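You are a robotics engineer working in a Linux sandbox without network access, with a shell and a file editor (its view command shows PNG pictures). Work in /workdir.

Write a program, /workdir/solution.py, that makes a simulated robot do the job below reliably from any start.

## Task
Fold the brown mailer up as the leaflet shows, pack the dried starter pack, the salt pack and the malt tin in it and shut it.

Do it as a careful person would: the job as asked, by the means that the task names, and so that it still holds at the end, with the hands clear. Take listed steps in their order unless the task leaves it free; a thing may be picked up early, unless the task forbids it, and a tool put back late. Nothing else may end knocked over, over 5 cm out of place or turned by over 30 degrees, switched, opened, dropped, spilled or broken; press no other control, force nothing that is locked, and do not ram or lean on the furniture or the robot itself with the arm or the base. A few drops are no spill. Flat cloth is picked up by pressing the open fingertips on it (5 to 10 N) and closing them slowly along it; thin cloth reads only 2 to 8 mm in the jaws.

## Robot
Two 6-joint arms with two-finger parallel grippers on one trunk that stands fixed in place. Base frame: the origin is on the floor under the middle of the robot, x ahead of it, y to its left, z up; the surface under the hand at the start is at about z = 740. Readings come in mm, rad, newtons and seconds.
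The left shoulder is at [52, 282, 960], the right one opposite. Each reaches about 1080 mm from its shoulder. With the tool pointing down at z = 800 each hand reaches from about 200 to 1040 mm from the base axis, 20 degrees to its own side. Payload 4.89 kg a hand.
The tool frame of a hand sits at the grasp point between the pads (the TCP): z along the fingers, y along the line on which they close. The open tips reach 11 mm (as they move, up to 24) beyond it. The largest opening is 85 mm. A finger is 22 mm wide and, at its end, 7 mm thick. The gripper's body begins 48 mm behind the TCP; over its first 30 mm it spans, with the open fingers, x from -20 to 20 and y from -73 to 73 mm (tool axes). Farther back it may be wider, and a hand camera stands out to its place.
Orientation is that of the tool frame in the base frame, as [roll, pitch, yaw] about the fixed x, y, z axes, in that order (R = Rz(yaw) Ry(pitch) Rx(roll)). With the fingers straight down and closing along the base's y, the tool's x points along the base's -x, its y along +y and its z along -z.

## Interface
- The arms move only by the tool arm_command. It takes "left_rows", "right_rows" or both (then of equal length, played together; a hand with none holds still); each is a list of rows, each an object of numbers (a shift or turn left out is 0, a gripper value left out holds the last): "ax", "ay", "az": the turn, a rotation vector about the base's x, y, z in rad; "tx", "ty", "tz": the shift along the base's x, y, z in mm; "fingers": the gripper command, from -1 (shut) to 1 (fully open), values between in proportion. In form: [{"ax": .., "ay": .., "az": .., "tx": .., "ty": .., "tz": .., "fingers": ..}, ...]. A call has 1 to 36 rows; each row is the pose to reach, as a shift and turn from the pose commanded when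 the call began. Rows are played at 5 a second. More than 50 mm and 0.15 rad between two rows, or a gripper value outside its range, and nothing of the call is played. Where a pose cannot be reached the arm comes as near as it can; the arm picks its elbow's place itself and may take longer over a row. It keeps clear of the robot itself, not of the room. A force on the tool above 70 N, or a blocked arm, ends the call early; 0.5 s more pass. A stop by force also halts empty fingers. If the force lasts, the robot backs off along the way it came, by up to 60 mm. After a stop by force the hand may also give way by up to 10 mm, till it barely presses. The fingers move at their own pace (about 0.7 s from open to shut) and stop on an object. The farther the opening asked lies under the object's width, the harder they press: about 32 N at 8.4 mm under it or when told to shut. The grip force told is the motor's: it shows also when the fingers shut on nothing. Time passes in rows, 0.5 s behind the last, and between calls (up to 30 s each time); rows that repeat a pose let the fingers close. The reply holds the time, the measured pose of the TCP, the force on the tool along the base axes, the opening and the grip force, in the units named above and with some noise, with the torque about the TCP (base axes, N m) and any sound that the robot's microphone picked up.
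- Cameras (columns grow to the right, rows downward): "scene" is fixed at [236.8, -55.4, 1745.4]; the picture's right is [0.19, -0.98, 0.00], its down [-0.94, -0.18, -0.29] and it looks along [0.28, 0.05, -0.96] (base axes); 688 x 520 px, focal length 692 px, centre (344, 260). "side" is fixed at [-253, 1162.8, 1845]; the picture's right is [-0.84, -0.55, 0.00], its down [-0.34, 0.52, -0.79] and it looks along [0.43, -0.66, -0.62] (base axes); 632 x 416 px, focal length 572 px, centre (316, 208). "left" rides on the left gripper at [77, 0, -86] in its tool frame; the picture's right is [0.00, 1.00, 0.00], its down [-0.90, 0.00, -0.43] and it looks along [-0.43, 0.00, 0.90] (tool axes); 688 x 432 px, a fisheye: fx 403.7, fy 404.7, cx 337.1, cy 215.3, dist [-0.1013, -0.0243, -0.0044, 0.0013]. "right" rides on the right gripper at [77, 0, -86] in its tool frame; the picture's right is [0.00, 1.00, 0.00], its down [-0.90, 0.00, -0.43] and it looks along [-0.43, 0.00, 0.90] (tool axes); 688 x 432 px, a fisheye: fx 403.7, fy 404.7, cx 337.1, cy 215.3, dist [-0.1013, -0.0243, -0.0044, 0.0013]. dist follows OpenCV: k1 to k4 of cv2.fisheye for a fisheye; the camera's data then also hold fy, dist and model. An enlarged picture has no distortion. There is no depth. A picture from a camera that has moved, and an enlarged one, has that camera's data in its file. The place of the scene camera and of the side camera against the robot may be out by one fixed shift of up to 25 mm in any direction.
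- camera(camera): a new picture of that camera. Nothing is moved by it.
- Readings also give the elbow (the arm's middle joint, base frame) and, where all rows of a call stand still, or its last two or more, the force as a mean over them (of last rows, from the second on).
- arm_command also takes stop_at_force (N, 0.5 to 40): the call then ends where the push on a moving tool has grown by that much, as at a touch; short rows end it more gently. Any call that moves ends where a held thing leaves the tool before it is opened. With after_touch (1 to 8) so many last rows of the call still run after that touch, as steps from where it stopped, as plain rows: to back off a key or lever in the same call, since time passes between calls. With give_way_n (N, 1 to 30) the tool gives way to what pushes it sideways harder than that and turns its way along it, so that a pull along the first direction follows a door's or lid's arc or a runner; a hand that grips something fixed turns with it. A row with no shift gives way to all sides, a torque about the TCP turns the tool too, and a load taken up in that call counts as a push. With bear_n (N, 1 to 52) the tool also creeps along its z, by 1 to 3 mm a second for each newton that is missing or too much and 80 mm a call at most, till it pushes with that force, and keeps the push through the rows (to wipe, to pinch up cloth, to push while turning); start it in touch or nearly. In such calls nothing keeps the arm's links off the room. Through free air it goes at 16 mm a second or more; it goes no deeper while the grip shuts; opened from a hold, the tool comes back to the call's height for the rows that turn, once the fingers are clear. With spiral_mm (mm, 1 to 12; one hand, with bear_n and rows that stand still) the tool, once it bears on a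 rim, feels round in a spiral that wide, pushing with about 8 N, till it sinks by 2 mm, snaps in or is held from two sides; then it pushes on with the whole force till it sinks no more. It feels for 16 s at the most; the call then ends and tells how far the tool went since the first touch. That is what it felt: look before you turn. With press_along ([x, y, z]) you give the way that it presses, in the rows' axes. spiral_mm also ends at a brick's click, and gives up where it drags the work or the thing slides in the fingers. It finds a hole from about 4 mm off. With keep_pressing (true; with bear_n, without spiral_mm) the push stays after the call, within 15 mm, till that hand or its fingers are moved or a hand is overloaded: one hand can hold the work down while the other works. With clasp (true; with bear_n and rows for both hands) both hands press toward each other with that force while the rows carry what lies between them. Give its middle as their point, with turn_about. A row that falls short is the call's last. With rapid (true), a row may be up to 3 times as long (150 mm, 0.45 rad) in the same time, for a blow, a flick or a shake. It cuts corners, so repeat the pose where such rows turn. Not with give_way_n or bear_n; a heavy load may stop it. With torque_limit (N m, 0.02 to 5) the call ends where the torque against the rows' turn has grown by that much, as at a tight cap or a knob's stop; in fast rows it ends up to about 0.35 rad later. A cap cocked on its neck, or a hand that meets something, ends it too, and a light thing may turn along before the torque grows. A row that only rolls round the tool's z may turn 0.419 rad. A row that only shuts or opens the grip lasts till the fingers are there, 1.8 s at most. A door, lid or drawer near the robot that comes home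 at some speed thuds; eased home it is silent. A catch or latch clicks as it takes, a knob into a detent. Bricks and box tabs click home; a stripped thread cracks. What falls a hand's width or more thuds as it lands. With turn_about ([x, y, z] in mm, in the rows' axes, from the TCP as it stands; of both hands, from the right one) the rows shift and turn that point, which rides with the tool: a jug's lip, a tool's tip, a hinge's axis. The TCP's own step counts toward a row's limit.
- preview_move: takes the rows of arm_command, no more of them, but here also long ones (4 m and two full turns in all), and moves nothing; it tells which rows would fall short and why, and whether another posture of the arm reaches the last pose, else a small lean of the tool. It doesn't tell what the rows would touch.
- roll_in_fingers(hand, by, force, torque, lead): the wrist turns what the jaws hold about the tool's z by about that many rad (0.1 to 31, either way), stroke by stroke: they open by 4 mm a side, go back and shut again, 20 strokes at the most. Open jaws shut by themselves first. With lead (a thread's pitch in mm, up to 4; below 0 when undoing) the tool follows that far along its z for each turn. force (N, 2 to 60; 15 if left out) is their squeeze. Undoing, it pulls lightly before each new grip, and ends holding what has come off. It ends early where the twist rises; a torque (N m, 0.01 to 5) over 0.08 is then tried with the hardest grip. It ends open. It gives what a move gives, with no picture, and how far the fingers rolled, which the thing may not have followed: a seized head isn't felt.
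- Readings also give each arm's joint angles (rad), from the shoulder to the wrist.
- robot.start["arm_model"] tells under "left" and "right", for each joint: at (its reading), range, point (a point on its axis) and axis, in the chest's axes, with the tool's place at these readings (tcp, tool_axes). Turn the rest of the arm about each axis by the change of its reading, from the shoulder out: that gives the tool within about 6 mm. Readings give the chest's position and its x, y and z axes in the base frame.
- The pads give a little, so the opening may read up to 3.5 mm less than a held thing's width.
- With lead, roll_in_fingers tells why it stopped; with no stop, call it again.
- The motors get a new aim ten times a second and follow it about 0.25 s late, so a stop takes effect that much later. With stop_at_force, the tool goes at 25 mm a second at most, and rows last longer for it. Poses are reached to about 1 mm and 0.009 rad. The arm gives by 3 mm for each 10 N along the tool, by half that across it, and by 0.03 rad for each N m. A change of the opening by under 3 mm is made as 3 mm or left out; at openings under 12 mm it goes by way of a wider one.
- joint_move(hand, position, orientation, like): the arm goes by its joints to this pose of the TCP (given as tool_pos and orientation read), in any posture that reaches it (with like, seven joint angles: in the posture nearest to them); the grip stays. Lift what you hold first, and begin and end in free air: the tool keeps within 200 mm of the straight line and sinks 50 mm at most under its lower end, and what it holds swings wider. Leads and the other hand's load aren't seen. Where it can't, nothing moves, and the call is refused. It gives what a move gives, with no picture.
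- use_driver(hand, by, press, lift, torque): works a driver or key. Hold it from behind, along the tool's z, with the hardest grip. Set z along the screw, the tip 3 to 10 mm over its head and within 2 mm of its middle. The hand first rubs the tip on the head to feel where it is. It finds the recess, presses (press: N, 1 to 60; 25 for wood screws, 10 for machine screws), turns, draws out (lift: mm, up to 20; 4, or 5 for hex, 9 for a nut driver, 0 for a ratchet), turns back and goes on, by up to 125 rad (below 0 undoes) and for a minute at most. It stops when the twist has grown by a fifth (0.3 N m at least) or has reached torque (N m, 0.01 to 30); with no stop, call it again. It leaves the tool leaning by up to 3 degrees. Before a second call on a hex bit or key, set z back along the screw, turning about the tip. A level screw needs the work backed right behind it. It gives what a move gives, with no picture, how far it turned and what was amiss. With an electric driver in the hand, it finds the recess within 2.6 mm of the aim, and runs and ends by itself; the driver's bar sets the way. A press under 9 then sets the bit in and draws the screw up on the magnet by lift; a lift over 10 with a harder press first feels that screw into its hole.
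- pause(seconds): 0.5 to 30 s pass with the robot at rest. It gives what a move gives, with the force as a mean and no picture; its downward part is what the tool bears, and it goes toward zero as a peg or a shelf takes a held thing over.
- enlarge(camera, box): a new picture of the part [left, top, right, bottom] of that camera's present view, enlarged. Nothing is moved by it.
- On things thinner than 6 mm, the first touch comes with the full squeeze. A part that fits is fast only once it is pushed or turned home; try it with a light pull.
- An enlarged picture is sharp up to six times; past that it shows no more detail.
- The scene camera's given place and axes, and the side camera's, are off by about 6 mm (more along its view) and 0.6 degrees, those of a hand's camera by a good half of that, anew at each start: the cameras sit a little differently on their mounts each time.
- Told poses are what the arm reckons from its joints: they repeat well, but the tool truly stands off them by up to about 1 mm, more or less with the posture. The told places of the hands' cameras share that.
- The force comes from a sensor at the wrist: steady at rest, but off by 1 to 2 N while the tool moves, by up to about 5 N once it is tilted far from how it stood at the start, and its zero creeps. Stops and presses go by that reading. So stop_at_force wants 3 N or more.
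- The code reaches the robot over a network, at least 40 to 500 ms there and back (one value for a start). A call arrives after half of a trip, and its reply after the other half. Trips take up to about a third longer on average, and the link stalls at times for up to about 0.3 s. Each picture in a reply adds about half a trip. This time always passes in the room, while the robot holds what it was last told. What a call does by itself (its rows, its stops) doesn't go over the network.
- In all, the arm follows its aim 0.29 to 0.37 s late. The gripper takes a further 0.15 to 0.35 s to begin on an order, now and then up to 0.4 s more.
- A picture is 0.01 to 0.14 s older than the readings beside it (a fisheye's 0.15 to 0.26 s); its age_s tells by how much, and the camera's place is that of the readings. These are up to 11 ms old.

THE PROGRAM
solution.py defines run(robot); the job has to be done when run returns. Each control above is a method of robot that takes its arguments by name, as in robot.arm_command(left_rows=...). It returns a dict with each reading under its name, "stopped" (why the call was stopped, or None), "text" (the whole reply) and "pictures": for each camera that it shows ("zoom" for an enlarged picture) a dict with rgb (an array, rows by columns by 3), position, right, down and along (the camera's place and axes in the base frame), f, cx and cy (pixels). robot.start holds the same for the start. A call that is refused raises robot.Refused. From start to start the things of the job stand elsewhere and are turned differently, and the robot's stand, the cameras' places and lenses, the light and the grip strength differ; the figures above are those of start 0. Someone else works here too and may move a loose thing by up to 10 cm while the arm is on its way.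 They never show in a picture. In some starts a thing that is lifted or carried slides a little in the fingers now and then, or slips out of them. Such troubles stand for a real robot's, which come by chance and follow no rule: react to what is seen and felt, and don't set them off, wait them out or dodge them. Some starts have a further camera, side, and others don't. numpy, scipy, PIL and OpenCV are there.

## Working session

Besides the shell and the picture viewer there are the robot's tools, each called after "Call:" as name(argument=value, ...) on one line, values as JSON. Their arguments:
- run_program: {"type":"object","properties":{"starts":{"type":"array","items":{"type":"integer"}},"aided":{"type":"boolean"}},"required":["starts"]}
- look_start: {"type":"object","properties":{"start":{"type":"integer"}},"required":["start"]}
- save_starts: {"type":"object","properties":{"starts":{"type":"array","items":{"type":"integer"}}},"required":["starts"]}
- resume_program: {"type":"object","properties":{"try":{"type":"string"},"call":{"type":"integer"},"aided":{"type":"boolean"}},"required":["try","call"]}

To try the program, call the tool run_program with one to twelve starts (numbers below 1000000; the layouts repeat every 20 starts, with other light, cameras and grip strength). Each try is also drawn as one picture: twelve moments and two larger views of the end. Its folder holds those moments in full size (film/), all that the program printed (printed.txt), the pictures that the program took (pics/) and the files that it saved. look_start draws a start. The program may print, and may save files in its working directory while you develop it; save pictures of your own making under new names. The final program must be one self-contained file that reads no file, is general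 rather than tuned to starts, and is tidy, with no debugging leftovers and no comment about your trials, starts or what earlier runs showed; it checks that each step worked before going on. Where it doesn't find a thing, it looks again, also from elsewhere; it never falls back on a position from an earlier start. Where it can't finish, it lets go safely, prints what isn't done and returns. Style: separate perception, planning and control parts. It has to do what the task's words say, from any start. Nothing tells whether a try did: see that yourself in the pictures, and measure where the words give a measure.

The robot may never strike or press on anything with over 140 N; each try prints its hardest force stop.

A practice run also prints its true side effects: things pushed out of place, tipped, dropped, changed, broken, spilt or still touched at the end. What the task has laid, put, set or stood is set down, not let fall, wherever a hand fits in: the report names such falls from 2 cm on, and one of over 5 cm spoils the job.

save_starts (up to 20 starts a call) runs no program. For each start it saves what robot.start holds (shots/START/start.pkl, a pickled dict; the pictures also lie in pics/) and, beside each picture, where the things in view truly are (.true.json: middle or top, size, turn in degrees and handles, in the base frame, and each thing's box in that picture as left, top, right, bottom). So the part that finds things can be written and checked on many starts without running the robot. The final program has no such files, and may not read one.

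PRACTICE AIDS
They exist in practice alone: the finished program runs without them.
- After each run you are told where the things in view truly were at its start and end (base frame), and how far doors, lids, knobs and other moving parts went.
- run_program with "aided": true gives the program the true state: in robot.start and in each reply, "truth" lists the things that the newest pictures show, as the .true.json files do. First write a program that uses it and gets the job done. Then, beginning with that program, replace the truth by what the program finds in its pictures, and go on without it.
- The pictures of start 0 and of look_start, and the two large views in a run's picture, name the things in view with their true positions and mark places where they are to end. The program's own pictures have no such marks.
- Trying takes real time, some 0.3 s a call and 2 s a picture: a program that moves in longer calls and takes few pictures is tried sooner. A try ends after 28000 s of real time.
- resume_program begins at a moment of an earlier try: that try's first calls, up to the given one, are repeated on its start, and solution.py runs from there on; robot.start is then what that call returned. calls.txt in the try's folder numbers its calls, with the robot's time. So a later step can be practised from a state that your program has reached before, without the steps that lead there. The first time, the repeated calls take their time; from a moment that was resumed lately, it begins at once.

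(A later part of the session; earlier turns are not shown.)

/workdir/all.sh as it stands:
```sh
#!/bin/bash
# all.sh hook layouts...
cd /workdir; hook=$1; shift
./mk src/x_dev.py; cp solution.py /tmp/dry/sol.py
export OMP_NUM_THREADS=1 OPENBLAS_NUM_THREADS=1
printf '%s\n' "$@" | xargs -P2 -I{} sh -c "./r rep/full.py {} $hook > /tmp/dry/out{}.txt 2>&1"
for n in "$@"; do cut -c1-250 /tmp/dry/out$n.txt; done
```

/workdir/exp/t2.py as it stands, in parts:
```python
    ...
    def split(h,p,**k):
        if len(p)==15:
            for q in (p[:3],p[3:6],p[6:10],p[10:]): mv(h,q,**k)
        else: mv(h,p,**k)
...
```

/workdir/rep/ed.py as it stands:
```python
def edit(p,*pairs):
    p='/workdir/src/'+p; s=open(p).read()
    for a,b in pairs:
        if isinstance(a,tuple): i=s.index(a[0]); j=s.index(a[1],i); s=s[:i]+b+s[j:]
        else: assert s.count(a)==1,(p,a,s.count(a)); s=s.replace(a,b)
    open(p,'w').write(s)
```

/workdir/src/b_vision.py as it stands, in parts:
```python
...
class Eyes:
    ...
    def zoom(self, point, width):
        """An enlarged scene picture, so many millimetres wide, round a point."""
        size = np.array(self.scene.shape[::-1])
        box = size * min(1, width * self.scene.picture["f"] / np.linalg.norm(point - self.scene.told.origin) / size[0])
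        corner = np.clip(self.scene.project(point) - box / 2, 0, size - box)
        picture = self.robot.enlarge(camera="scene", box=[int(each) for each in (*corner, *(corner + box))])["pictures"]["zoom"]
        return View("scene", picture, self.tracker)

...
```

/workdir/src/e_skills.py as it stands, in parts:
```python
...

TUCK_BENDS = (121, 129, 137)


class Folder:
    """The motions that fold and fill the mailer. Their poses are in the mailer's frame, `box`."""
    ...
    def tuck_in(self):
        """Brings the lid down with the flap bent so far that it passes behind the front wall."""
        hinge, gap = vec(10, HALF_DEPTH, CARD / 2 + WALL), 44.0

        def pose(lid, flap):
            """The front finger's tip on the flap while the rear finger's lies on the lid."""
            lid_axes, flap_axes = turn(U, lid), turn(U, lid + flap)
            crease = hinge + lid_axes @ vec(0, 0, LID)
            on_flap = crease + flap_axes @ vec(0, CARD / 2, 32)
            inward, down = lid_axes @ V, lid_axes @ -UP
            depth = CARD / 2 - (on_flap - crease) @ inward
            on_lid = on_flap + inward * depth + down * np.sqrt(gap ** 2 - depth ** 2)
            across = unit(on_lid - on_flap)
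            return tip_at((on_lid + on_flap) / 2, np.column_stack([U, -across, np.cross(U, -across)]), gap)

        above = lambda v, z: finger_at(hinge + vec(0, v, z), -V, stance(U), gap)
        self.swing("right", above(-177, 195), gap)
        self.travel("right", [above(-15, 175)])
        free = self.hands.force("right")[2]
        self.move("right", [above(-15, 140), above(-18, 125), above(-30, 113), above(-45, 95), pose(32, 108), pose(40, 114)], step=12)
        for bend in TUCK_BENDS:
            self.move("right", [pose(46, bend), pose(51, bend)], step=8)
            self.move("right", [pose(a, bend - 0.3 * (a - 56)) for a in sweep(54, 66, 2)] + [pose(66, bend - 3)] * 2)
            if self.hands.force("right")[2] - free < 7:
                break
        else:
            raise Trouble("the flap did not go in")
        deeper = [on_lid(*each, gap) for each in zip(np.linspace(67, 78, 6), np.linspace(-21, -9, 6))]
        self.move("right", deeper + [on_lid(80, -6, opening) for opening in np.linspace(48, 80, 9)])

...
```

```bash
cd /workdir; PYTHONPATH=rep python3 - <<'E'
from ed import edit
edit('e_skills.py',("TUCK_BENDS = (121, 129, 137)\n\n\n",""),("for bend in TUCK_BENDS:","for bend in (121, 129, 137):"),
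('''        """Brings the lid down with the flap bent so far that it passes behind the front wall."""''',
 '''        """Brings the lid down with the flap bent so far that it passes behind the front wall, and lets the
        flap go only when it is too deep in to spring out again."""'''))
E
./all.sh "" 2 9 2>&1 | tail -8 | cut -c1-200; ./mk; python3 -m pyflakes solution.py 2>&1 | head; wc -l solution.py
```

```text
The mailer is folded, packed and shut.
2 sim 746 real 103 {} [array([-49.,   3.,  10.]), array([53., -1., 10.]), array([ 4.,  1., 10.])]
The mailer is folded, packed and shut.
9 sim 731 real 103 {} [array([-48.,   3.,  10.]), array([53., -0., 10.]), array([ 4.,  1., 10.])]
python3.13: No module named pyflakes
1847 solution.py
```

```bash
cd /workdir; grep -c "development only" solution.py; cp solution.py runs/sol_060.py; rm -rf src_060; cp -r src src_060
```

```text
0
```

Call:
run_program(starts=[162,169,170,171,172,173,174,176,177,178,179,180], aided=false)

```text
start 162: the program ran to its end; ended at 889 s after 436 calls; force stops 0; side effects: none; picture: runs/060_start162/film.png
truly, at the start (base frame, mm): brown mailer middle [294.0, 229.0, 741.0], turned -82.0 degrees; dried starter pack middle [270.0, -150.0, 748.0], turned 84.0 degrees; brown mailer inside top [298.0, 230.0, 743.0], turned -82.0 degrees; salt pack middle [517.0, 30.0, 748.0], turned -13.0 degrees; malt tin middle [402.0, -20.0, 748.0], turned 114.0 degrees; brown mailer tuck flap middle [531.0, 264.0, 741.0], turned to -0.0 degrees (shut 90.0, open 0.0); brown mailer left lid wing middle [440.0, 356.0, 741.0], turned to 0.0 degrees (shut 90.0, open 0.0); leaflet middle [766.0, 174.0, 873.0], turned -91.0 degrees; lid disc middle [490.0, -260.0, 750.0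], turned -90.0 degrees; brown mailer lid middle [455.0, 253.0, 741.0], turned to -0.0 degrees (shut 90.0, open 0.0); jar seal middle [395.0, -250.0, 745.0], turned -90.0 degrees; brown mailer left back ear middle [358.0, 352.0, 741.0], turned to 0.0 degrees (shut 90.0, open 0.0); leaflet middle [704.0, -390.0, 873.0], turned -90.0 degrees; brown mailer back wall middle [376.0, 241.0, 741.0], turned to -0.0 degrees (shut 90.0, open 0.0); brown mailer right lid wing middle [470.0, 150.0, 741.0], turned to 0.0 degrees (shut 90.0, open 0.0); raisin jar middle [425.0, -390.0, 799.0], turned -90.0 degrees
truly, at the end (base frame, mm): brown mailer middle [458.0, 218.0, 741.0], turned 0.0 degrees; dried starter pack middle [409.0, 216.0, 751.0], turned 90.0 degrees; brown mailer inside top [458.0, 222.0, 743.0], turned 0.0 degrees; salt pack middle [511.0, 217.0, 751.0], turned 90.0 degrees; malt tin middle [461.0, 216.0, 751.0], turned -153.0 degrees; airlock block middle [490.0, -520.0, 750.0], turned -90.0 degrees; raisin jar middle [425.0, -390.0, 799.0], turned -90.0 degrees; yellow t-shirt middle [442.0, 789.0, 766.0], its own corners (two of the hem, then the upper outer ends) [[460.0, 781.0, 741.0], [426.0, 840.0, 741.0], [404.0, 876.0, 745.0], [508.0, 716.0, 741.0]], the middle of its top edge [442.0, 904.0, 741.0], 24% lying open; airlock bell middle [305.0, -440.0, 755.0], turned -90.0 degrees; mill deck middle [440.0, -943.0, 758.0], turned -90.0 degrees; deck rest middle [440.0, -943.0, 746.0], turned -90.0 degrees; notched side panel middle [564.0, -952.0, 783.0], turned -90.0 degrees; plain back panel middle [600.0, -952.0, 783.0], turned -90.0 degrees; leaflet middle [704.0, -390.0, 873.0], turned -90.0 degrees; notched side panel middle [636.0, -952.0, 783.0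], turned -90.0 degrees; bored bung middle [305.0, -345.0, 749.0], turned -90.0 degrees
truly, parts that move: brown mailer tuck flap turns from 90 (shut) to 0 (open) degrees: -0 at the start, -0.8 to 115.1 on the way, 88.6 at the end; brown mailer left lid wing turns from 90 (shut) to 0 (open) degrees: 0 at the start, -1.3 to 158.4 on the way, 90.6 at the end; brown mailer lid turns from 90 (shut) to 0 (open) degrees: -0 at the start, -2.2 to 91 on the way, 91 at the end; brown mailer left back ear turns from 90 (shut) to 0 (open) degrees: 0 at the start, -1.2 to 150.3 on the way, 89.5 at the end; brown mailer back wall turns from 90 (shut) to 0 (open) degrees: -0 at the start, -0.2 to 91.3 on the way, 91.1 at the end; brown mailer right lid wing turns from 90 (shut) to 0 (open) degrees: 0 at the start, 0 to 158.4 on the way, 90.6 at the end; brown mailer right inner wall turns from 90 (shut) to 0 (open) degrees: -0 at the start, -0 to 109.7 on the way, 85.1 at the end; brown mailer right back ear turns from 90 (shut) to 0 (open) degrees: 0 at the start, -3.2 to 149.4 on the way, 89.5 at the end
The mailer is folded, packed and shut.

start 169: the program ran to its end; ended at 863 s after 438 calls; force stops 0; side effects: none; picture: runs/060_start169/film.png
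truly, at the start (base frame, mm): brown mailer middle [447.0, 167.0, 741.0], turned -5.0 degrees; dried starter pack middle [365.0, -16.0, 748.0], turned -142.0 degrees; brown mailer inside top [448.0, 171.0, 743.0], turned -5.0 degrees; salt pack middle [590.0, -28.0, 748.0], turned 178.0 degrees; malt tin middle [457.0, -138.0, 748.0], turned -106.0 degrees; lid disc middle [540.0, -310.0, 750.0], turned -90.0 degrees; jar seal middle [445.0, -300.0, 745.0], turned -90.0 degrees; brown mailer right lid wing middle [567.0, 319.0, 741.0], turned to 0.0 degrees (shut 90.0, open 0.0); brown mailer right front ear middle [552.0, 76.0, 741.0], turned to -0.0 degrees (shut 90.0, open 0.0); brown mailer tuck flap middle [470.0, 405.0, 741.0], turned to -0.0 degrees (shut 90.0, open 0.0); brown mailer lid middle [463.0, 329.0, 741.0], turned to -0.0 degrees (shut 90.0, open 0.0); brown mailer front wall middle [440.0, 85.0, 741.0], turned to 0.0 degrees (shut 90.0, open 0.0); stoneware weight middle [355.0, -310.0, 752.0], turned -90.0 degrees; brown mailer right back ear middle [567.0, 236.0, 741.0], turned to 0.0 degrees (shut 90.0, open 0.0); raisin jar middle [475.0, -440.0, 799.0], turned -90.0 degrees; brown mailer back wall middle [455.0, 249.0, 741.0], turned to -0.0 degrees (shut 90.0, open 0.0)
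truly, at the end (base frame, mm): brown mailer middle [416.0, 218.0, 741.0], turned 0.0 degrees; dried starter pack middle [366.0, 219.0, 751.0], turned -90.0 degrees; brown mailer inside top [416.0, 222.0, 743.0], turned 0.0 degrees; salt pack middle [470.0, 219.0, 751.0], turned -90.0 degrees; malt tin middle [419.0, 218.0, 751.0], turned -15.0 degrees; airlock block middle [540.0, -570.0, 750.0], turned -90.0 degrees; raisin jar middle [475.0, -440.0, 799.0], turned -90.0 degrees; airlock bell middle [355.0, -490.0, 755.0], turned -90.0 degrees; bored bung middle [355.0, -395.0, 749.0], turned -90.0 degrees; yellow t-shirt middle [492.0, 739.0, 766.0], its own corners (two of the hem, then the upper outer ends) [[510.0, 731.0, 741.0], [476.0, 790.0, 741.0], [454.0, 826.0, 745.0], [558.0, 666.0, 741.0]], the middle of its top edge [492.0, 854.0, 741.0], 24% lying open; mill deck middle [490.0, -993.0, 758.0], turned -90.0 degrees; leaflet middle [754.0, -440.0, 873.0], turned -90.0 degrees; deck rest middle [490.0, -993.0, 746.0], turned -90.0 degrees
truly, parts that move: brown mailer right lid wing turns from 90 (shut) to 0 (open) degrees: 0 at the start, 0 to 159.3 on the way, 90.9 at the end; brown mailer right front ear turns from 90 (shut) to 0 (open) degrees: -0 at the start, -18.6 to 155.6 on the way, 89.4 at the end; brown mailer tuck flap turns from 90 (shut) to 0 (open) degrees: -0 at the start, -0.7 to 113.3 on the way, 88.5 at the end; brown mailer lid turns from 90 (shut) to 0 (open) degrees: -0 at the start, -2.5 to 91 on the way, 91 at the end; brown mailer front wall turns from 90 (shut) to 0 (open) degrees: 0 at the start, 0 to 144.7 on the way, 89.3 at the end; brown mailer right back ear turns from 90 (shut) to 0 (open) degrees: 0 at the start,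 -3.4 to 150.2 on the way, 89.5 at the end; brown mailer back wall turns from 90 (shut) to 0 (open) degrees: -0 at the start, -0 to 91.3 on the way, 90.9 at the end; brown mailer right outer wall turns from 90 (shut) to 0 (open) degrees: -0 at the start, -0 to 90.4 on the way, 89.6 at the end
The mailer is folded, packed and shut.

start 170: the program ran to its end; ended at 954 s after 436 calls; force stops 0; side effects: none; picture: runs/060_start170/film.png
truly, at the start (base frame, mm): brown mailer middle [363.0, 209.0, 741.0], turned -85.0 degrees; dried starter pack middle [502.0, -205.0, 748.0], turned 98.0 degrees; brown mailer inside top [367.0, 210.0, 743.0], turned -85.0 degrees; salt pack middle [321.0, -210.0, 748.0], turned 114.0 degrees; malt tin middle [298.0, -125.0, 748.0], turned 75.0 degrees; leaflet middle [724.0, 26.0, 873.0], turned -97.0 degrees; brown mailer left lid wing middle [515.0, 328.0, 741.0], turned to 0.0 degrees (shut 90.0, open 0.0); lid disc middle [490.0, -360.0, 750.0], turned -90.0 degrees; brown mailer lid middle [525.0, 225.0, 741.0], turned to -0.0 degrees (shut 90.0, open 0.0); brown mailer left back ear middle [433.0, 329.0, 741.0], turned to 0.0 degrees (shut 90.0, open 0.0); brown mailer tuck flap middle [601.0, 232.0, 741.0], turned to -0.0 degrees (shut 90.0, open 0.0); brown mailer back wall middle [445.0, 217.0, 741.0], turned to -0.0 degrees (shut 90.0, open 0.0); leaflet middle [704.0, -490.0, 873.0], turned -90.0 degrees; brown mailer left outer wall middle [352.0, 333.0, 741.0], turned to -0.0 degrees (shut 90.0, open 0.0); jar seal middle [395.0, -350.0, 745.0], turned -90.0 degrees; brown mailer left wall top middle [348.0, 367.0, 741.0], turned to -0.0 degrees (shut 90.0, open 0.0)
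truly, at the end (base frame, mm): brown mailer middle [432.0, 221.0, 741.0], turned 0.0 degrees; dried starter pack middle [382.0, 219.0, 751.0], turned -90.0 degrees; brown mailer inside top [432.0, 225.0, 743.0], turned 0.0 degrees; salt pack middle [485.0, 219.0, 751.0], turned -90.0 degrees; malt tin middle [436.0, 217.0, 751.0], turned 167.0 degrees; airlock block middle [490.0, -620.0, 750.0], turned -90.0 degrees; raisin jar middle [425.0, -490.0, 799.0], turned -90.0 degrees; airlock bell middle [305.0, -540.0, 755.0], turned -90.0 degrees; bored bung middle [305.0, -445.0, 749.0], turned -90.0 degrees; leaflet middle [704.0, -490.0, 873.0], turned -90.0 degrees; yellow t-shirt middle [442.0, 689.0, 765.0], its own corners (two of the hem, then the upper outer ends) [[460.0, 681.0, 741.0], [426.0, 740.0, 741.0], [404.0, 776.0, 745.0], [508.0, 616.0, 741.0]], the middle of its top edge [441.0, 806.0, 741.0], 24% lying open; lid disc middle [490.0, -360.0, 750.0], turned -90.0 degrees; jar seal middle [395.0, -350.0, 745.0], turned -90.0 degrees; stoneware weight middle [305.0, -360.0, 752.0], turned -90.0 degrees
truly, parts that move: brown mailer left lid wing turns from 90 (shut) to 0 (open) degrees: 0 at the start, -1.4 to 159.4 on the way, 91.5 at the end; brown mailer lid turns from 90 (shut) to 0 (open) degrees: -0 at the start, -2.4 to 90.1 on the way, 90.1 at the end; brown mailer left back ear turns from 90 (shut) to 0 (open) degrees: 0 at the start, -1.1 to 150.2 on the way, 89.5 at the end; brown mailer tuck flap turns from 90 (shut) to 0 (open) degrees: -0 at the start, -0.8 to 115.2 on the way, 89.5 at the end; brown mailer back wall turns from 90 (shut) to 0 (open) degrees: -0 at the start, -0 to 91.3 on the way, 91.1 at the end; brown mailer left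 outer wall turns from 90 (shut) to 0 (open) degrees: -0 at the start, -0 to 90.4 on the way, 89.6 at the end; brown mailer left wall top turns from 90 (shut) to 0 (open) degrees: -0 at the start, -0 to 99.5 on the way, 94.4 at the end; brown mailer right lid wing turns from 90 (shut) to 0 (open) degrees: 0 at the start, 0 to 157.7 on the way, 90.5 at the end
The mailer is folded, packed and shut.

start 171: the program ran to its end; ended at 935 s after 435 calls; force stops 0; side effects: none; picture: runs/060_start171/film.png
truly, at the start (base frame, mm): brown mailer middle [442.0, 252.0, 741.0], turned -27.0 degrees; dried starter pack middle [569.0, -131.0, 748.0], turned -146.0 degrees; brown mailer inside top [444.0, 256.0, 743.0], turned -27.0 degrees; salt pack middle [349.0, -48.0, 748.0], turned -32.0 degrees; malt tin middle [484.0, -43.0, 748.0], turned -100.0 degrees; brown mailer tuck flap middle [550.0, 466.0, 741.0], turned to -0.0 degrees (shut 90.0, open 0.0); brown mailer lid middle [515.0, 397.0, 741.0], turned to -0.0 degrees (shut 90.0, open 0.0); jar seal middle [495.0, -250.0, 745.0], turned -90.0 degrees; brown mailer right lid wing middle [609.0, 350.0, 741.0], turned to 0.0 degrees (shut 90.0, open 0.0); lid disc middle [590.0, -260.0, 750.0], turned -90.0 degrees; brown mailer left lid wing middle [422.0, 444.0, 741.0], turned to 0.0 degrees (shut 90.0, open 0.0); brown mailer back wall middle [479.0, 325.0, 741.0], turned to -0.0 degrees (shut 90.0, open 0.0); stoneware weight middle [405.0, -260.0, 752.0], turned -90.0 degrees; brown mailer right back ear middle [579.0, 273.0, 741.0], turned to 0.0 degrees (shut 90.0, open 0.0); brown mailer left back ear middle [378.0, 375.0, 741.0], turned to 0.0 degrees (shut 90.0, open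 0.0); raisin jar middle [525.0, -390.0, 799.0], turned -90.0 degrees
truly, at the end (base frame, mm): brown mailer middle [448.0, 218.0, 741.0], turned 0.0 degrees; dried starter pack middle [398.0, 217.0, 751.0], turned -90.0 degrees; brown mailer inside top [448.0, 222.0, 743.0], turned 0.0 degrees; salt pack middle [504.0, 218.0, 751.0], turned 90.0 degrees; malt tin middle [452.0, 217.0, 751.0], turned -9.0 degrees; airlock bell middle [405.0, -440.0, 755.0], turned -90.0 degrees; airlock block middle [590.0, -520.0, 750.0], turned -90.0 degrees; raisin jar middle [525.0, -390.0, 799.0], turned -90.0 degrees; mill deck middle [540.0, -943.0, 758.0], turned -90.0 degrees; deck rest middle [540.0, -943.0, 746.0], turned -90.0 degrees; bored bung middle [405.0, -345.0, 749.0], turned -90.0 degrees; yellow t-shirt middle [542.0, 789.0, 766.0], its own corners (two of the hem, then the upper outer ends) [[560.0, 781.0, 741.0], [526.0, 840.0, 741.0], [504.0, 876.0, 745.0], [608.0, 716.0, 741.0]], the middle of its top edge [542.0, 904.0, 741.0], 24% lying open
truly, parts that move: brown mailer tuck flap turns from 90 (shut) to 0 (open) degrees: -0 at the start, -0.5 to 113.1 on the way, 88.1 at the end; brown mailer lid turns from 90 (shut) to 0 (open) degrees: -0 at the start, -2.5 to 91.5 on the way, 91.5 at the end; brown mailer right lid wing turns from 90 (shut) to 0 (open) degrees: 0 at the start, 0 to 159.8 on the way, 91.8 at the end; brown mailer left lid wing turns from 90 (shut) to 0 (open) degrees: 0 at the start, -1.3 to 160 on the way, 91.9 at the end; brown mailer back wall turns from 90 (shut) to 0 (open) degrees: -0 at the start, -0 to 91.3 on the way, 91.1 at the end; brown mailer right back ear turns from 90 (shut) to 0 (open) degrees: 0 at the start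, -3.2 to 150.5 on the way, 89.5 at the end; brown mailer left back ear turns from 90 (shut) to 0 (open) degrees: 0 at the start, -1.1 to 150.9 on the way, 89.5 at the end; brown mailer right front ear turns from 90 (shut) to 0 (open) degrees: -0 at the start, -17.2 to 154.6 on the way, 89.4 at the end
The mailer is folded, packed and shut.

start 172: the program ran to its end; ended at 881 s after 428 calls; force stops 0; side effects: none; picture: runs/060_start172/film.png
truly, at the start (base frame, mm): brown mailer middle [439.0, 241.0, 741.0], turned -108.0 degrees; dried starter pack middle [321.0, -150.0, 748.0], turned -120.0 degrees; brown mailer inside top [443.0, 240.0, 743.0], turned -108.0 degrees; salt pack middle [378.0, -28.0, 748.0], turned -34.0 degrees; malt tin middle [488.0, -95.0, 748.0], turned 145.0 degrees; brown mailer left back ear middle [550.0, 324.0, 741.0], turned to 0.0 degrees (shut 90.0, open 0.0); brown mailer left lid wing middle [625.0, 291.0, 741.0], turned to 0.0 degrees (shut 90.0, open 0.0); lid disc middle [540.0, -260.0, 750.0], turned -90.0 degrees; brown mailer back wall middle [517.0, 216.0, 741.0], turned to -0.0 degrees (shut 90.0, open 0.0); brown mailer lid middle [594.0, 192.0, 741.0], turned to -0.0 degrees (shut 90.0, open 0.0); brown mailer left outer wall middle [477.0, 359.0, 741.0], turned to -0.0 degrees (shut 90.0, open 0.0); brown mailer left wall top middle [487.0, 392.0, 741.0], turned to -0.0 degrees (shut 90.0, open 0.0); brown mailer left inner wall middle [497.0, 423.0, 741.0], turned to -0.0 degrees (shut 90.0, open 0.0); brown mailer right lid wing middle [562.0, 92.0, 741.0], turned to 0.0 degrees (shut 90.0, open 0.0); brown mailer tuck flap middle [667.0, 168.0, 741.0], turned to -0.0 degrees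 (shut 90.0, open 0.0); leaflet middle [803.0, 163.0, 873.0], turned -94.0 degrees
truly, at the end (base frame, mm): brown mailer middle [457.0, 219.0, 741.0], turned 1.0 degrees; dried starter pack middle [406.0, 215.0, 751.0], turned -89.0 degrees; brown mailer inside top [457.0, 223.0, 743.0], turned 1.0 degrees; salt pack middle [511.0, 220.0, 751.0], turned 93.0 degrees; malt tin middle [460.0, 218.0, 751.0], turned -124.0 degrees; airlock block middle [540.0, -520.0, 750.0], turned -90.0 degrees; airlock bell middle [355.0, -440.0, 755.0], turned -90.0 degrees; raisin jar middle [475.0, -390.0, 799.0], turned -90.0 degrees; mill deck middle [490.0, -943.0, 758.0], turned -90.0 degrees; deck rest middle [490.0, -943.0, 746.0], turned -90.0 degrees; notched side panel middle [614.0, -952.0, 783.0], turned -90.0 degrees; bored bung middle [355.0, -345.0, 749.0], turned -90.0 degrees; plain back panel middle [650.0, -952.0, 783.0], turned -90.0 degrees
truly, parts that move: brown mailer left back ear turns from 90 (shut) to 0 (open) degrees: 0 at the start, -1.1 to 147.2 on the way, 89.5 at the end; brown mailer left lid wing turns from 90 (shut) to 0 (open) degrees: 0 at the start, -1.3 to 157.2 on the way, 89.5 at the end; brown mailer back wall turns from 90 (shut) to 0 (open) degrees: -0 at the start, -0 to 91.3 on the way, 91.2 at the end; brown mailer lid turns from 90 (shut) to 0 (open) degrees: -0 at the start, -2.2 to 91.5 on the way, 91.5 at the end; brown mailer left outer wall turns from 90 (shut) to 0 (open) degrees: -0 at the start, -0 to 90.4 on the way, 89.6 at the end; brown mailer left wall top turns from 90 (shut) to 0 (open) degrees: -0 at the start, -0 to 99.4 on the way, 94.2 at the end; brown mailer left inner wall turns from 90 (shut) to 0 (open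) degrees: -0 at the start, -0 to 109.4 on the way, 85.1 at the end; brown mailer right lid wing turns from 90 (shut) to 0 (open) degrees: 0 at the start, 0 to 159.6 on the way, 91 at the end
The mailer is folded, packed and shut.

start 173: the program ran to its end; ended at 890 s after 451 calls; force stops 0; side effects: none; picture: runs/060_start173/film.png
truly, at the start (base frame, mm): brown mailer middle [427.0, 122.0, 741.0], turned 11.0 degrees; dried starter pack middle [274.0, -76.0, 748.0], turned -179.0 degrees; brown mailer inside top [426.0, 126.0, 743.0], turned 11.0 degrees; salt pack middle [440.0, -134.0, 748.0], turned 10.0 degrees; malt tin middle [503.0, -47.0, 748.0], turned -96.0 degrees; leaflet middle [759.0, 146.0, 873.0], turned -92.0 degrees; lid disc middle [490.0, -260.0, 750.0], turned -90.0 degrees; brown mailer right inner wall middle [614.0, 158.0, 741.0], turned to -0.0 degrees (shut 90.0, open 0.0); brown mailer right back ear middle [522.0, 223.0, 741.0], turned to 0.0 degrees (shut 90.0, open 0.0); brown mailer right wall top middle [582.0, 152.0, 741.0], turned to -0.0 degrees (shut 90.0, open 0.0); brown mailer right outer wall middle [548.0, 146.0, 741.0], turned to -0.0 degrees (shut 90.0, open 0.0); brown mailer right lid wing middle [499.0, 302.0, 741.0], turned to 0.0 degrees (shut 90.0, open 0.0); jar seal middle [395.0, -250.0, 745.0], turned -90.0 degrees; leaflet middle [704.0, -390.0, 873.0], turned -90.0 degrees; raisin jar middle [425.0, -390.0, 799.0], turned -90.0 degrees; brown mailer right front ear middle [552.0, 64.0, 741.0], turned to -0.0 degrees (shut 90.0, open 0.0)
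truly, at the end (base frame, mm): brown mailer middle [431.0, 217.0, 741.0], turned 1.0 degrees; dried starter pack middle [383.0, 216.0, 751.0], turned -90.0 degrees; brown mailer inside top [431.0, 221.0, 743.0], turned 1.0 degrees; salt pack middle [485.0, 217.0, 751.0], turned 90.0 degrees; malt tin middle [435.0, 215.0, 751.0], turned -8.0 degrees; airlock block middle [490.0, -520.0, 750.0], turned -90.0 degrees; raisin jar middle [425.0, -390.0, 799.0], turned -90.0 degrees; airlock bell middle [305.0, -440.0, 755.0], turned -90.0 degrees; mill deck middle [440.0, -943.0, 758.0], turned -90.0 degrees; deck rest middle [440.0, -943.0, 746.0], turned -90.0 degrees; notched side panel middle [564.0, -952.0, 783.0], turned -90.0 degrees; plain back panel middle [600.0, -952.0, 783.0], turned -90.0 degrees; leaflet middle [704.0, -390.0, 873.0], turned -90.0 degrees; notched side panel middle [636.0, -952.0, 783.0], turned -90.0 degrees; bored bung middle [305.0, -345.0, 749.0], turned -90.0 degrees; panel rack middle [600.0, -952.0, 750.0], turned -90.0 degrees
truly, parts that move: brown mailer right inner wall turns from 90 (shut) to 0 (open) degrees: -0 at the start, -0 to 109.6 on the way, 85.9 at the end; brown mailer right back ear turns from 90 (shut) to 0 (open) degrees: 0 at the start, -3.2 to 147.9 on the way, 89.5 at the end; brown mailer right wall top turns from 90 (shut) to 0 (open) degrees: -0 at the start, -0.6 to 98.9 on the way, 93.4 at the end; brown mailer right outer wall turns from 90 (shut) to 0 (open) degrees: -0 at the start, -0 to 90.4 on the way, 89.6 at the end; brown mailer right lid wing turns from 90 (shut) to 0 (open) degrees: 0 at the start, 0 to 156.7 on the way, 89.5 at the end; brown mailer right front ear turns from 90 (shut) to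 0 (open) degrees: -0 at the start, -18.8 to 157.6 on the way, 89.4 at the end; brown mailer front wall turns from 90 (shut) to 0 (open) degrees: 0 at the start, 0 to 144.7 on the way, 89.3 at the end; brown mailer left front ear turns from 90 (shut) to 0 (open) degrees: -0 at the start, -18.8 to 157.7 on the way, 89.4 at the end
packing the three things: the thing slipped out of the fingers
The mailer is folded, packed and shut.

start 174: the program ran to its end; ended at 923 s after 432 calls; force stops 0; side effects: none; picture: runs/060_start174/film.png
truly, at the start (base frame, mm): brown mailer middle [492.0, 61.0, 741.0], turned -103.0 degrees; dried starter pack middle [350.0, -181.0, 748.0], turned -8.0 degrees; brown mailer inside top [496.0, 60.0, 743.0], turned -103.0 degrees; salt pack middle [361.0, -266.0, 748.0], turned 61.0 degrees; malt tin middle [685.0, -149.0, 748.0], turned -5.0 degrees; raisin jar middle [525.0, -490.0, 799.0], turned -90.0 degrees; lid disc middle [590.0, -360.0, 750.0], turned -90.0 degrees; jar seal middle [495.0, -350.0, 745.0], turned -90.0 degrees; stoneware weight middle [405.0, -360.0, 752.0], turned -90.0 degrees; bored bung middle [405.0, -445.0, 749.0], turned -90.0 degrees; brown mailer left back ear middle [595.0, 154.0, 741.0], turned to 0.0 degrees (shut 90.0, open 0.0); brown mailer back wall middle [572.0, 43.0, 741.0], turned to -0.0 degrees (shut 90.0, open 0.0); brown mailer left outer wall middle [519.0, 182.0, 741.0], turned to -0.0 degrees (shut 90.0, open 0.0); brown mailer left wall top middle [526.0, 215.0, 741.0], turned to -0.0 degrees (shut 90.0, open 0.0); brown mailer left lid wing middle [673.0, 128.0, 741.0], turned to 0.0 degrees (shut 90.0, open 0.0); brown mailer lid middle [650.0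, 26.0, 741.0], turned to -0.0 degrees (shut 90.0, open 0.0)
truly, at the end (base frame, mm): brown mailer middle [432.0, 218.0, 741.0], turned 0.0 degrees; dried starter pack middle [382.0, 216.0, 751.0], turned 90.0 degrees; brown mailer inside top [432.0, 222.0, 743.0], turned 0.0 degrees; salt pack middle [485.0, 217.0, 751.0], turned 90.0 degrees; malt tin middle [435.0, 216.0, 751.0], turned 82.0 degrees; airlock bell middle [405.0, -540.0, 755.0], turned -90.0 degrees; raisin jar middle [525.0, -490.0, 799.0], turned -90.0 degrees; airlock block middle [590.0, -620.0, 750.0], turned -90.0 degrees; bored bung middle [405.0, -445.0, 749.0], turned -90.0 degrees; stoneware weight middle [405.0, -360.0, 752.0], turned -90.0 degrees; jar seal middle [495.0, -350.0, 745.0], turned -90.0 degrees; lid disc middle [590.0, -360.0, 750.0], turned -90.0 degrees
truly, parts that move: brown mailer left back ear turns from 90 (shut) to 0 (open) degrees: 0 at the start, -1.2 to 149.5 on the way, 89.5 at the end; brown mailer back wall turns from 90 (shut) to 0 (open) degrees: -0 at the start, -0 to 91.3 on the way, 91.1 at the end; brown mailer left outer wall turns from 90 (shut) to 0 (open) degrees: -0 at the start, -0 to 90.4 on the way, 89.6 at the end; brown mailer left wall top turns from 90 (shut) to 0 (open) degrees: -0 at the start, -0 to 99.3 on the way, 93.5 at the end; brown mailer left lid wing turns from 90 (shut) to 0 (open) degrees: 0 at the start, -1.3 to 158.2 on the way, 90.7 at the end; brown mailer lid turns from 90 (shut) to 0 (open) degrees: -0 at the start, -2.4 to 89.9 on the way, 89.9 at the end; brown mailer right inner wall turns from 90 (shut) to 0 (open) degrees: -0 at the start, -0 to 109.4 on the way, 85.6 at the end; brown mailer right wall top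 turns from 90 (shut) to 0 (open) degrees: -0 at the start, -0.6 to 98.9 on the way, 93.7 at the end
The mailer is folded, packed and shut.

start 176: the program ran to its end; ended at 834 s after 434 calls; force stops 0; side effects: none; picture: runs/060_start176/film.png
truly, at the start (base frame, mm): brown mailer middle [468.0, 216.0, 741.0], turned 32.0 degrees; dried starter pack middle [516.0, -213.0, 748.0], turned -66.0 degrees; brown mailer inside top [466.0, 220.0, 743.0], turned 32.0 degrees; salt pack middle [412.0, 3.0, 748.0], turned -110.0 degrees; malt tin middle [625.0, 36.0, 748.0], turned 170.0 degrees; brown mailer right inner wall middle [629.0, 318.0, 741.0], turned to -0.0 degrees (shut 90.0, open 0.0); brown mailer right wall top middle [601.0, 301.0, 741.0], turned to -0.0 degrees (shut 90.0, open 0.0); brown mailer right outer wall middle [572.0, 283.0, 741.0], turned to -0.0 degrees (shut 90.0, open 0.0); lid disc middle [540.0, -310.0, 750.0], turned -90.0 degrees; brown mailer right back ear middle [519.0, 345.0, 741.0], turned to 0.0 degrees (shut 90.0, open 0.0); jar seal middle [445.0, -300.0, 745.0], turned -90.0 degrees; brown mailer right front ear middle [606.0, 208.0, 741.0], turned to -0.0 degrees (shut 90.0, open 0.0); brown mailer right lid wing middle [469.0, 409.0, 741.0], turned to 0.0 degrees (shut 90.0, open 0.0); brown mailer back wall middle [424.0, 286.0, 741.0], turned to -0.0 degrees (shut 90.0, open 0.0); stoneware weight middle [355.0, -310.0, 752.0], turned -90.0 degrees; brown mailer front wall middle [511.0, 147.0, 741.0], turned to 0.0 degrees (shut 90.0, open 0.0)
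truly, at the end (base frame, mm): brown mailer middle [416.0, 218.0, 741.0], turned 0.0 degrees; brown mailer inside top [416.0, 222.0, 743.0], turned 0.0 degrees; salt pack middle [469.0, 216.0, 751.0], turned -90.0 degrees; malt tin middle [420.0, 216.0, 751.0], turned -98.0 degrees; airlock block middle [540.0, -570.0, 750.0], turned -90.0 degrees; raisin jar middle [475.0, -440.0, 799.0], turned -90.0 degrees; airlock bell middle [355.0, -490.0, 755.0], turned -90.0 degrees; bored bung middle [355.0, -395.0, 749.0], turned -90.0 degrees; yellow t-shirt middle [492.0, 739.0, 766.0], its own corners (two of the hem, then the upper outer ends) [[510.0, 731.0, 741.0], [476.0, 790.0, 741.0], [454.0, 826.0, 745.0], [558.0, 666.0, 741.0]], the middle of its top edge [492.0, 854.0, 741.0], 24% lying open; mill deck middle [490.0, -993.0, 758.0], turned -90.0 degrees; leaflet middle [754.0, -440.0, 873.0], turned -90.0 degrees; deck rest middle [490.0, -993.0, 746.0], turned -90.0 degrees
truly, parts that move: brown mailer right inner wall turns from 90 (shut) to 0 (open) degrees: -0 at the start, -0 to 109.4 on the way, 85.8 at the end; brown mailer right wall top turns from 90 (shut) to 0 (open) degrees: -0 at the start, -0.7 to 98.7 on the way, 93.6 at the end; brown mailer right outer wall turns from 90 (shut) to 0 (open) degrees: -0 at the start, -0 to 90.4 on the way, 89.6 at the end; brown mailer right back ear turns from 90 (shut) to 0 (open) degrees: 0 at the start, -3.1 to 149.9 on the way, 89.5 at the end; brown mailer right front ear turns from 90 (shut) to 0 (open) degrees: -0 at the start, -18.2 to 155.6 on the way, 89.4 at the end; brown mailer right lid wing turns from 90 (shut) to 0 (open) degrees: 0 at the start, 0 to 159.1 on the way, 91 at the end; brown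 mailer back wall turns from 90 (shut) to 0 (open) degrees: -0 at the start, -0 to 91.3 on the way, 91.1 at the end; brown mailer front wall turns from 90 (shut) to 0 (open) degrees: 0 at the start, 0 to 144.5 on the way, 89.3 at the end
The mailer is folded, packed and shut.

start 177: the program ran to its end; ended at 823 s after 419 calls; force stops 0; side effects: none; picture: runs/060_start177/film.png
truly, at the start (base frame, mm): brown mailer middle [352.0, 225.0, 741.0], turned -91.0 degrees; dried starter pack middle [280.0, -66.0, 748.0], turned -133.0 degrees; brown mailer inside top [356.0, 225.0, 743.0], turned -91.0 degrees; salt pack middle [403.0, -46.0, 748.0], turned -62.0 degrees; malt tin middle [516.0, -57.0, 748.0], turned 0.0 degrees; lid disc middle [490.0, -210.0, 750.0], turned -90.0 degrees; brown mailer left lid wing middle [516.0, 326.0, 741.0], turned to 0.0 degrees (shut 90.0, open 0.0); brown mailer left back ear middle [434.0, 336.0, 741.0], turned to 0.0 degrees (shut 90.0, open 0.0); leaflet middle [704.0, -340.0, 873.0], turned -90.0 degrees; jar seal middle [395.0, -200.0, 745.0], turned -90.0 degrees; brown mailer left inner wall middle [355.0, 416.0, 741.0], turned to -0.0 degrees (shut 90.0, open 0.0); brown mailer left wall top middle [355.0, 383.0, 741.0], turned to -0.0 degrees (shut 90.0, open 0.0); raisin jar middle [425.0, -340.0, 799.0], turned -90.0 degrees; brown mailer left outer wall middle [354.0, 349.0, 741.0], turned to -0.0 degrees (shut 90.0, open 0.0); leaflet middle [756.0, 227.0, 873.0], turned -91.0 degrees; brown mailer lid middle [514.0, 222.0, 741.0], turned to -0.0 degrees (shut 90.0, open 0.0)
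truly, at the end (base frame, mm): brown mailer middle [415.0, 218.0, 741.0], turned 1.0 degrees; dried starter pack middle [364.0, 217.0, 751.0], turned -89.0 degrees; brown mailer inside top [414.0, 222.0, 743.0], turned 1.0 degrees; salt pack middle [468.0, 218.0, 751.0], turned 91.0 degrees; malt tin middle [417.0, 218.0, 751.0], turned 92.0 degrees; airlock block middle [490.0, -470.0, 750.0], turned -90.0 degrees; mill deck middle [440.0, -893.0, 758.0], turned -90.0 degrees; yellow t-shirt middle [442.0, 839.0, 766.0], its own corners (two of the hem, then the upper outer ends) [[460.0, 831.0, 741.0], [426.0, 890.0, 741.0], [404.0, 926.0, 745.0], [508.0, 766.0, 741.0]], the middle of its top edge [442.0, 954.0, 741.0], 24% lying open; deck rest middle [440.0, -893.0, 746.0], turned -90.0 degrees; notched side panel middle [564.0, -902.0, 783.0], turned -90.0 degrees; plain back panel middle [600.0, -902.0, 783.0], turned -90.0 degrees; raisin jar middle [425.0, -340.0, 799.0], turned -90.0 degrees; notched side panel middle [636.0, -902.0, 783.0], turned -90.0 degrees; airlock bell middle [305.0, -390.0, 755.0], turned -90.0 degrees; panel rack middle [600.0, -902.0, 750.0], turned -90.0 degrees
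truly, parts that move: brown mailer left lid wing turns from 90 (shut) to 0 (open) degrees: 0 at the start, -1.3 to 159.9 on the way, 90.9 at the end; brown mailer left back ear turns from 90 (shut) to 0 (open) degrees: 0 at the start, -1.1 to 149.5 on the way, 89.5 at the end; brown mailer left inner wall turns from 90 (shut) to 0 (open) degrees: -0 at the start, -0 to 109.4 on the way, 86 at the end; brown mailer left wall top turns from 90 (shut) to 0 (open) degrees: -0 at the start, -0 to 99.3 on the way, 93.4 at the end; brown mailer left outer wall turns from 90 (shut) to 0 (open) degrees: -0 at the start, -0 to 90.4 on the way, 89.6 at the end; brown mailer lid turns from 90 (shut) to 0 (open) degrees: -0 at the start, -2.7 to 91.5 on the way, 91.5 at the end; brown mailer right lid wing turns from 90 (shut) to 0 (open) degrees: 0 at the start, 0 to 158.2 on the way, 90.7 at the end; brown mailer right inner wall turns from 90 (shut) to 0 (open) degrees: -0 at the start, -0 to 109.4 on the way, 85.6 at the end
The mailer is folded, packed and shut.

start 178: the program ran to its end; ended at 902 s after 434 calls; force stops 0; side effects: none; picture: runs/060_start178/film.png
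truly, at the start (base frame, mm): brown mailer middle [449.0, 197.0, 741.0], turned 132.0 degrees; dried starter pack middle [245.0, -171.0, 748.0], turned 161.0 degrees; brown mailer inside top [446.0, 195.0, 743.0], turned 132.0 degrees; salt pack middle [328.0, -99.0, 748.0], turned -178.0 degrees; malt tin middle [502.0, -42.0, 748.0], turned 90.0 degrees; leaflet middle [744.0, 222.0, 873.0], turned -88.0 degrees; lid disc middle [490.0, -260.0, 750.0], turned -90.0 degrees; brown mailer front wall middle [510.0, 252.0, 741.0], turned to 0.0 degrees (shut 90.0, open 0.0); brown mailer left front ear middle [584.0, 168.0, 741.0], turned to -0.0 degrees (shut 90.0, open 0.0); jar seal middle [395.0, -250.0, 745.0], turned -90.0 degrees; raisin jar middle [425.0, -390.0, 799.0], turned -90.0 degrees; leaflet middle [704.0, -390.0, 873.0], turned -90.0 degrees; brown mailer right front ear middle [434.0, 335.0, 741.0], turned to -0.0 degrees (shut 90.0, open 0.0); brown mailer left outer wall middle [532.0, 105.0, 741.0], turned to -0.0 degrees (shut 90.0, open 0.0); brown mailer left wall top middle [555.0, 80.0, 741.0], turned to -0.0 degrees (shut 90.0, open 0.0); stoneware weight middle [305.0, -260.0, 752.0], turned -90.0 degrees
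truly, at the end (base frame, mm): brown mailer middle [455.0, 220.0, 741.0], turned 1.0 degrees; dried starter pack middle [405.0, 219.0, 751.0], turned -89.0 degrees; brown mailer inside top [455.0, 224.0, 743.0], turned 1.0 degrees; salt pack middle [509.0, 220.0, 751.0], turned -89.0 degrees; malt tin middle [458.0, 218.0, 751.0], turned -180.0 degrees; airlock block middle [490.0, -520.0, 750.0], turned -90.0 degrees; raisin jar middle [425.0, -390.0, 799.0], turned -90.0 degrees; yellow t-shirt middle [442.0, 789.0, 766.0], its own corners (two of the hem, then the upper outer ends) [[460.0, 781.0, 741.0], [426.0, 840.0, 741.0], [404.0, 876.0, 745.0], [508.0, 716.0, 741.0]], the middle of its top edge [442.0, 904.0, 741.0], 24% lying open; airlock bell middle [305.0, -440.0, 755.0], turned -90.0 degrees; mill deck middle [440.0, -943.0, 758.0], turned -90.0 degrees; deck rest middle [440.0, -943.0, 746.0], turned -90.0 degrees; notched side panel middle [564.0, -952.0, 783.0], turned -90.0 degrees; plain back panel middle [600.0, -952.0, 783.0], turned -90.0 degrees; leaflet middle [704.0, -390.0, 873.0], turned -90.0 degrees; notched side panel middle [636.0, -952.0, 783.0], turned -90.0 degrees; bored bung middle [305.0, -345.0, 749.0], turned -90.0 degrees
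truly, parts that move: brown mailer front wall turns from 90 (shut) to 0 (open) degrees: 0 at the start, 0 to 145.6 on the way, 89.3 at the end; brown mailer left front ear turns from 90 (shut) to 0 (open) degrees: -0 at the start, -21.2 to 156.4 on the way, 89.4 at the end; brown mailer right front ear turns from 90 (shut) to 0 (open) degrees: -0 at the start, -21.2 to 157 on the way, 89.4 at the end; brown mailer left outer wall turns from 90 (shut) to 0 (open) degrees: -0 at the start, -0 to 90.4 on the way, 89.6 at the end; brown mailer left wall top turns from 90 (shut) to 0 (open) degrees: -0 at the start, -0 to 99.4 on the way, 94.5 at the end; brown mailer left lid wing turns from 90 (shut) to 0 (open) degrees: 0 at the start, -1.4 to 158.4 on the way, 90.4 at the end; brown mailer left inner wall turns from 90 (shut) to 0 (open) degrees: -0 at the start, -0 to 109.5 on the way, 84.8 at the end; brown mailer left back ear turns from 90 (shut) to 0 (open) degrees: 0 at the start, -1.2 to 149.7 on the way, 89.5 at the end
The mailer is folded, packed and shut.

start 179: the program ran to its end; ended at 873 s after 447 calls; force stops 0; side effects: none; picture: runs/060_start179/film.png
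truly, at the start (base frame, mm): brown mailer middle [297.0, 175.0, 741.0], turned -90.0 degrees; dried starter pack middle [323.0, -165.0, 748.0], turned 4.0 degrees; brown mailer inside top [301.0, 175.0, 743.0], turned -90.0 degrees; salt pack middle [487.0, -152.0, 748.0], turned -68.0 degrees; malt tin middle [515.0, -10.0, 748.0], turned 152.0 degrees; brown mailer left lid wing middle [459.0, 280.0, 741.0], turned to 0.0 degrees (shut 90.0, open 0.0); leaflet middle [704.0, -390.0, 873.0], turned -90.0 degrees; brown mailer tuck flap middle [536.0, 176.0, 741.0], turned to -0.0 degrees (shut 90.0, open 0.0); brown mailer left back ear middle [377.0, 288.0, 741.0], turned to 0.0 degrees (shut 90.0, open 0.0); lid disc middle [490.0, -260.0, 750.0], turned -90.0 degrees; brown mailer lid middle [460.0, 175.0, 741.0], turned to -0.0 degrees (shut 90.0, open 0.0); leaflet middle [743.0, 99.0, 873.0], turned -96.0 degrees; brown mailer left inner wall middle [296.0, 365.0, 741.0], turned to -0.0 degrees (shut 90.0, open 0.0); brown mailer back wall middle [379.0, 175.0, 741.0], turned to -0.0 degrees (shut 90.0, open 0.0); brown mailer left wall top middle [296.0, 332.0, 741.0], turned to -0.0 degrees (shut 90.0, open 0.0); jar seal middle [395.0, -250.0, 745.0], turned -90.0 degrees
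truly, at the end (base frame, mm): brown mailer middle [416.0, 221.0, 741.0], turned 0.0 degrees; brown mailer inside top [416.0, 225.0, 743.0], turned 0.0 degrees; salt pack middle [470.0, 219.0, 751.0], turned 90.0 degrees; airlock block middle [490.0, -520.0, 750.0], turned -90.0 degrees; raisin jar middle [425.0, -390.0, 799.0], turned -90.0 degrees; yellow t-shirt middle [442.0, 789.0, 766.0], its own corners (two of the hem, then the upper outer ends) [[460.0, 781.0, 741.0], [426.0, 840.0, 741.0], [404.0, 876.0, 745.0], [508.0, 716.0, 741.0]], the middle of its top edge [442.0, 904.0, 741.0], 24% lying open; airlock bell middle [305.0, -440.0, 755.0], turned -90.0 degrees; mill deck middle [440.0, -943.0, 758.0], turned -90.0 degrees; deck rest middle [440.0, -943.0, 746.0], turned -90.0 degrees; notched side panel middle [564.0, -952.0, 783.0], turned -90.0 degrees; plain back panel middle [600.0, -952.0, 783.0], turned -90.0 degrees; leaflet middle [704.0, -390.0, 873.0], turned -90.0 degrees; notched side panel middle [636.0, -952.0, 783.0], turned -90.0 degrees; bored bung middle [305.0, -345.0, 749.0], turned -90.0 degrees; panel rack middle [600.0, -952.0, 750.0], turned -90.0 degrees
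truly, parts that move: brown mailer left lid wing turns from 90 (shut) to 0 (open) degrees: 0 at the start, -1.3 to 159.2 on the way, 90.4 at the end; brown mailer tuck flap turns from 90 (shut) to 0 (open) degrees: -0 at the start, -1.4 to 114.6 on the way, 88.4 at the end; brown mailer left back ear turns from 90 (shut) to 0 (open) degrees: 0 at the start, -1.1 to 150.8 on the way, 89.5 at the end; brown mailer lid turns from 90 (shut) to 0 (open) degrees: -0 at the start, -2.4 to 91.2 on the way, 91.2 at the end; brown mailer left inner wall turns from 90 (shut) to 0 (open) degrees: -0 at the start, -0 to 109.1 on the way, 85 at the end; brown mailer back wall turns from 90 (shut) to 0 (open) degrees: -0 at the start, -0.1 to 91.3 on the way, 91.1 at the end; brown mailer left wall top turns from 90 (shut) to 0 (open) degrees: -0 at the start, -0 to 99.4 on the way, 94.3 at the end; brown mailer right lid wing turns from 90 (shut) to 0 (open) degrees: 0 at the start, 0 to 159.2 on the way, 90.7 at the end
packing the three things: the thing was not where the fingers closed
The mailer is folded, packed and shut.

start 180: the program ran to its end; ended at 891 s after 451 calls; force stops 0; side effects: none; picture: runs/060_start180/film.png
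truly, at the start (base frame, mm): brown mailer middle [428.0, 206.0, 741.0], turned -155.0 degrees; dried starter pack middle [306.0, -229.0, 748.0], turned 21.0 degrees; brown mailer inside top [430.0, 202.0, 743.0], turned -155.0 degrees; salt pack middle [437.0, -138.0, 748.0], turned -87.0 degrees; malt tin middle [525.0, -181.0, 748.0], turned 129.0 degrees; lid disc middle [490.0, -310.0, 750.0], turned -90.0 degrees; leaflet middle [704.0, -440.0, 873.0], turned -90.0 degrees; brown mailer left inner wall middle [602.0, 285.0, 741.0], turned to -0.0 degrees (shut 90.0, open 0.0); brown mailer left wall top middle [572.0, 271.0, 741.0], turned to -0.0 degrees (shut 90.0, open 0.0); brown mailer left outer wall middle [541.0, 257.0, 741.0], turned to -0.0 degrees (shut 90.0, open 0.0); leaflet middle [753.0, 144.0, 873.0], turned -88.0 degrees; brown mailer left front ear middle [497.0, 326.0, 741.0], turned to -0.0 degrees (shut 90.0, open 0.0); jar seal middle [395.0, -300.0, 745.0], turned -90.0 degrees; brown mailer left back ear middle [564.0, 179.0, 741.0], turned to 0.0 degrees (shut 90.0, open 0.0); raisin jar middle [425.0, -440.0, 799.0], turned -90.0 degrees; brown mailer tuck flap middle [528.0, -12.0, 741.0], turned to -0.0 degrees (shut 90.0, open 0.0)
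truly, at the end (base frame, mm): brown mailer middle [441.0, 217.0, 741.0], turned 0.0 degrees; dried starter pack middle [392.0, 218.0, 751.0], turned -90.0 degrees; brown mailer inside top [441.0, 221.0, 743.0], turned 0.0 degrees; salt pack middle [493.0, 215.0, 751.0], turned 90.0 degrees; malt tin middle [443.0, 216.0, 751.0], turned -136.0 degrees; airlock block middle [490.0, -570.0, 750.0], turned -90.0 degrees; raisin jar middle [425.0, -440.0, 799.0], turned -90.0 degrees; airlock bell middle [305.0, -490.0, 755.0], turned -90.0 degrees; yellow t-shirt middle [442.0, 739.0, 766.0], its own corners (two of the hem, then the upper outer ends) [[460.0, 731.0, 741.0], [426.0, 790.0, 741.0], [404.0, 826.0, 745.0], [508.0, 666.0, 741.0]], the middle of its top edge [442.0, 854.0, 741.0], 24% lying open; leaflet middle [704.0, -440.0, 873.0], turned -90.0 degrees; bored bung middle [305.0, -395.0, 749.0], turned -90.0 degrees; mill deck middle [440.0, -993.0, 758.0], turned -90.0 degrees; deck rest middle [440.0, -993.0, 746.0], turned -90.0 degrees; notched side panel middle [564.0, -1002.0, 783.0], turned -90.0 degrees
truly, parts that move: brown mailer left inner wall turns from 90 (shut) to 0 (open) degrees: -0 at the start, -0 to 110.2 on the way, 84.8 at the end; brown mailer left wall top turns from 90 (shut) to 0 (open) degrees: -0 at the start, -0 to 99 on the way, 94.5 at the end; brown mailer left outer wall turns from 90 (shut) to 0 (open) degrees: -0 at the start, -0 to 90.4 on the way, 89.6 at the end; brown mailer left front ear turns from 90 (shut) to 0 (open) degrees: -0 at the start, -18.6 to 156.4 on the way, 89.4 at the end; brown mailer left back ear turns from 90 (shut) to 0 (open) degrees: 0 at the start, -1.1 to 151.8 on the way, 89.5 at the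 end; brown mailer tuck flap turns from 90 (shut) to 0 (open) degrees: -0 at the start, -0.8 to 115.9 on the way, 89 at the end; brown mailer lid turns from 90 (shut) to 0 (open) degrees: -0 at the start, -2.4 to 90.6 on the way, 90.6 at the end; brown mailer right lid wing turns from 90 (shut) to 0 (open) degrees: 0 at the start, 0 to 159 on the way, 90.5 at the end
packing the three things: the thing slipped out of the fingers
The mailer is folded, packed and shut.
```

```bash
cd /workdir; cat > rep/ends.py <<'E'
import sys,glob,cv2,numpy as np
ims=[]
for d in sorted(glob.glob(f'runs/{sys.argv[1]}_start*')):
    Z=sorted(glob.glob(d+'/pics/*zoom.png'),key=lambda f:int(f.split('/')[-1].split('_')[0]))
    pair=[cv2.resize(cv2.imread(z)[120:440,184:504],(220,220),interpolation=cv2.INTER_AREA) for z in (Z[-2],Z[-1])]
    im=np.hstack(pair); cv2.putText(im,d.split('start')[1],(4,18),0,.6,(0,0,255),2); ims.append(im)
ims+=[ims[0]*0]*(-len(ims)%3)
cv2.imwrite('view/a.png',np.vstack([np.hstack(ims[i:i+3]) for i in range(0,len(ims),3)]))
E
python3 rep/ends.py 060
```

```text
(no output)
```

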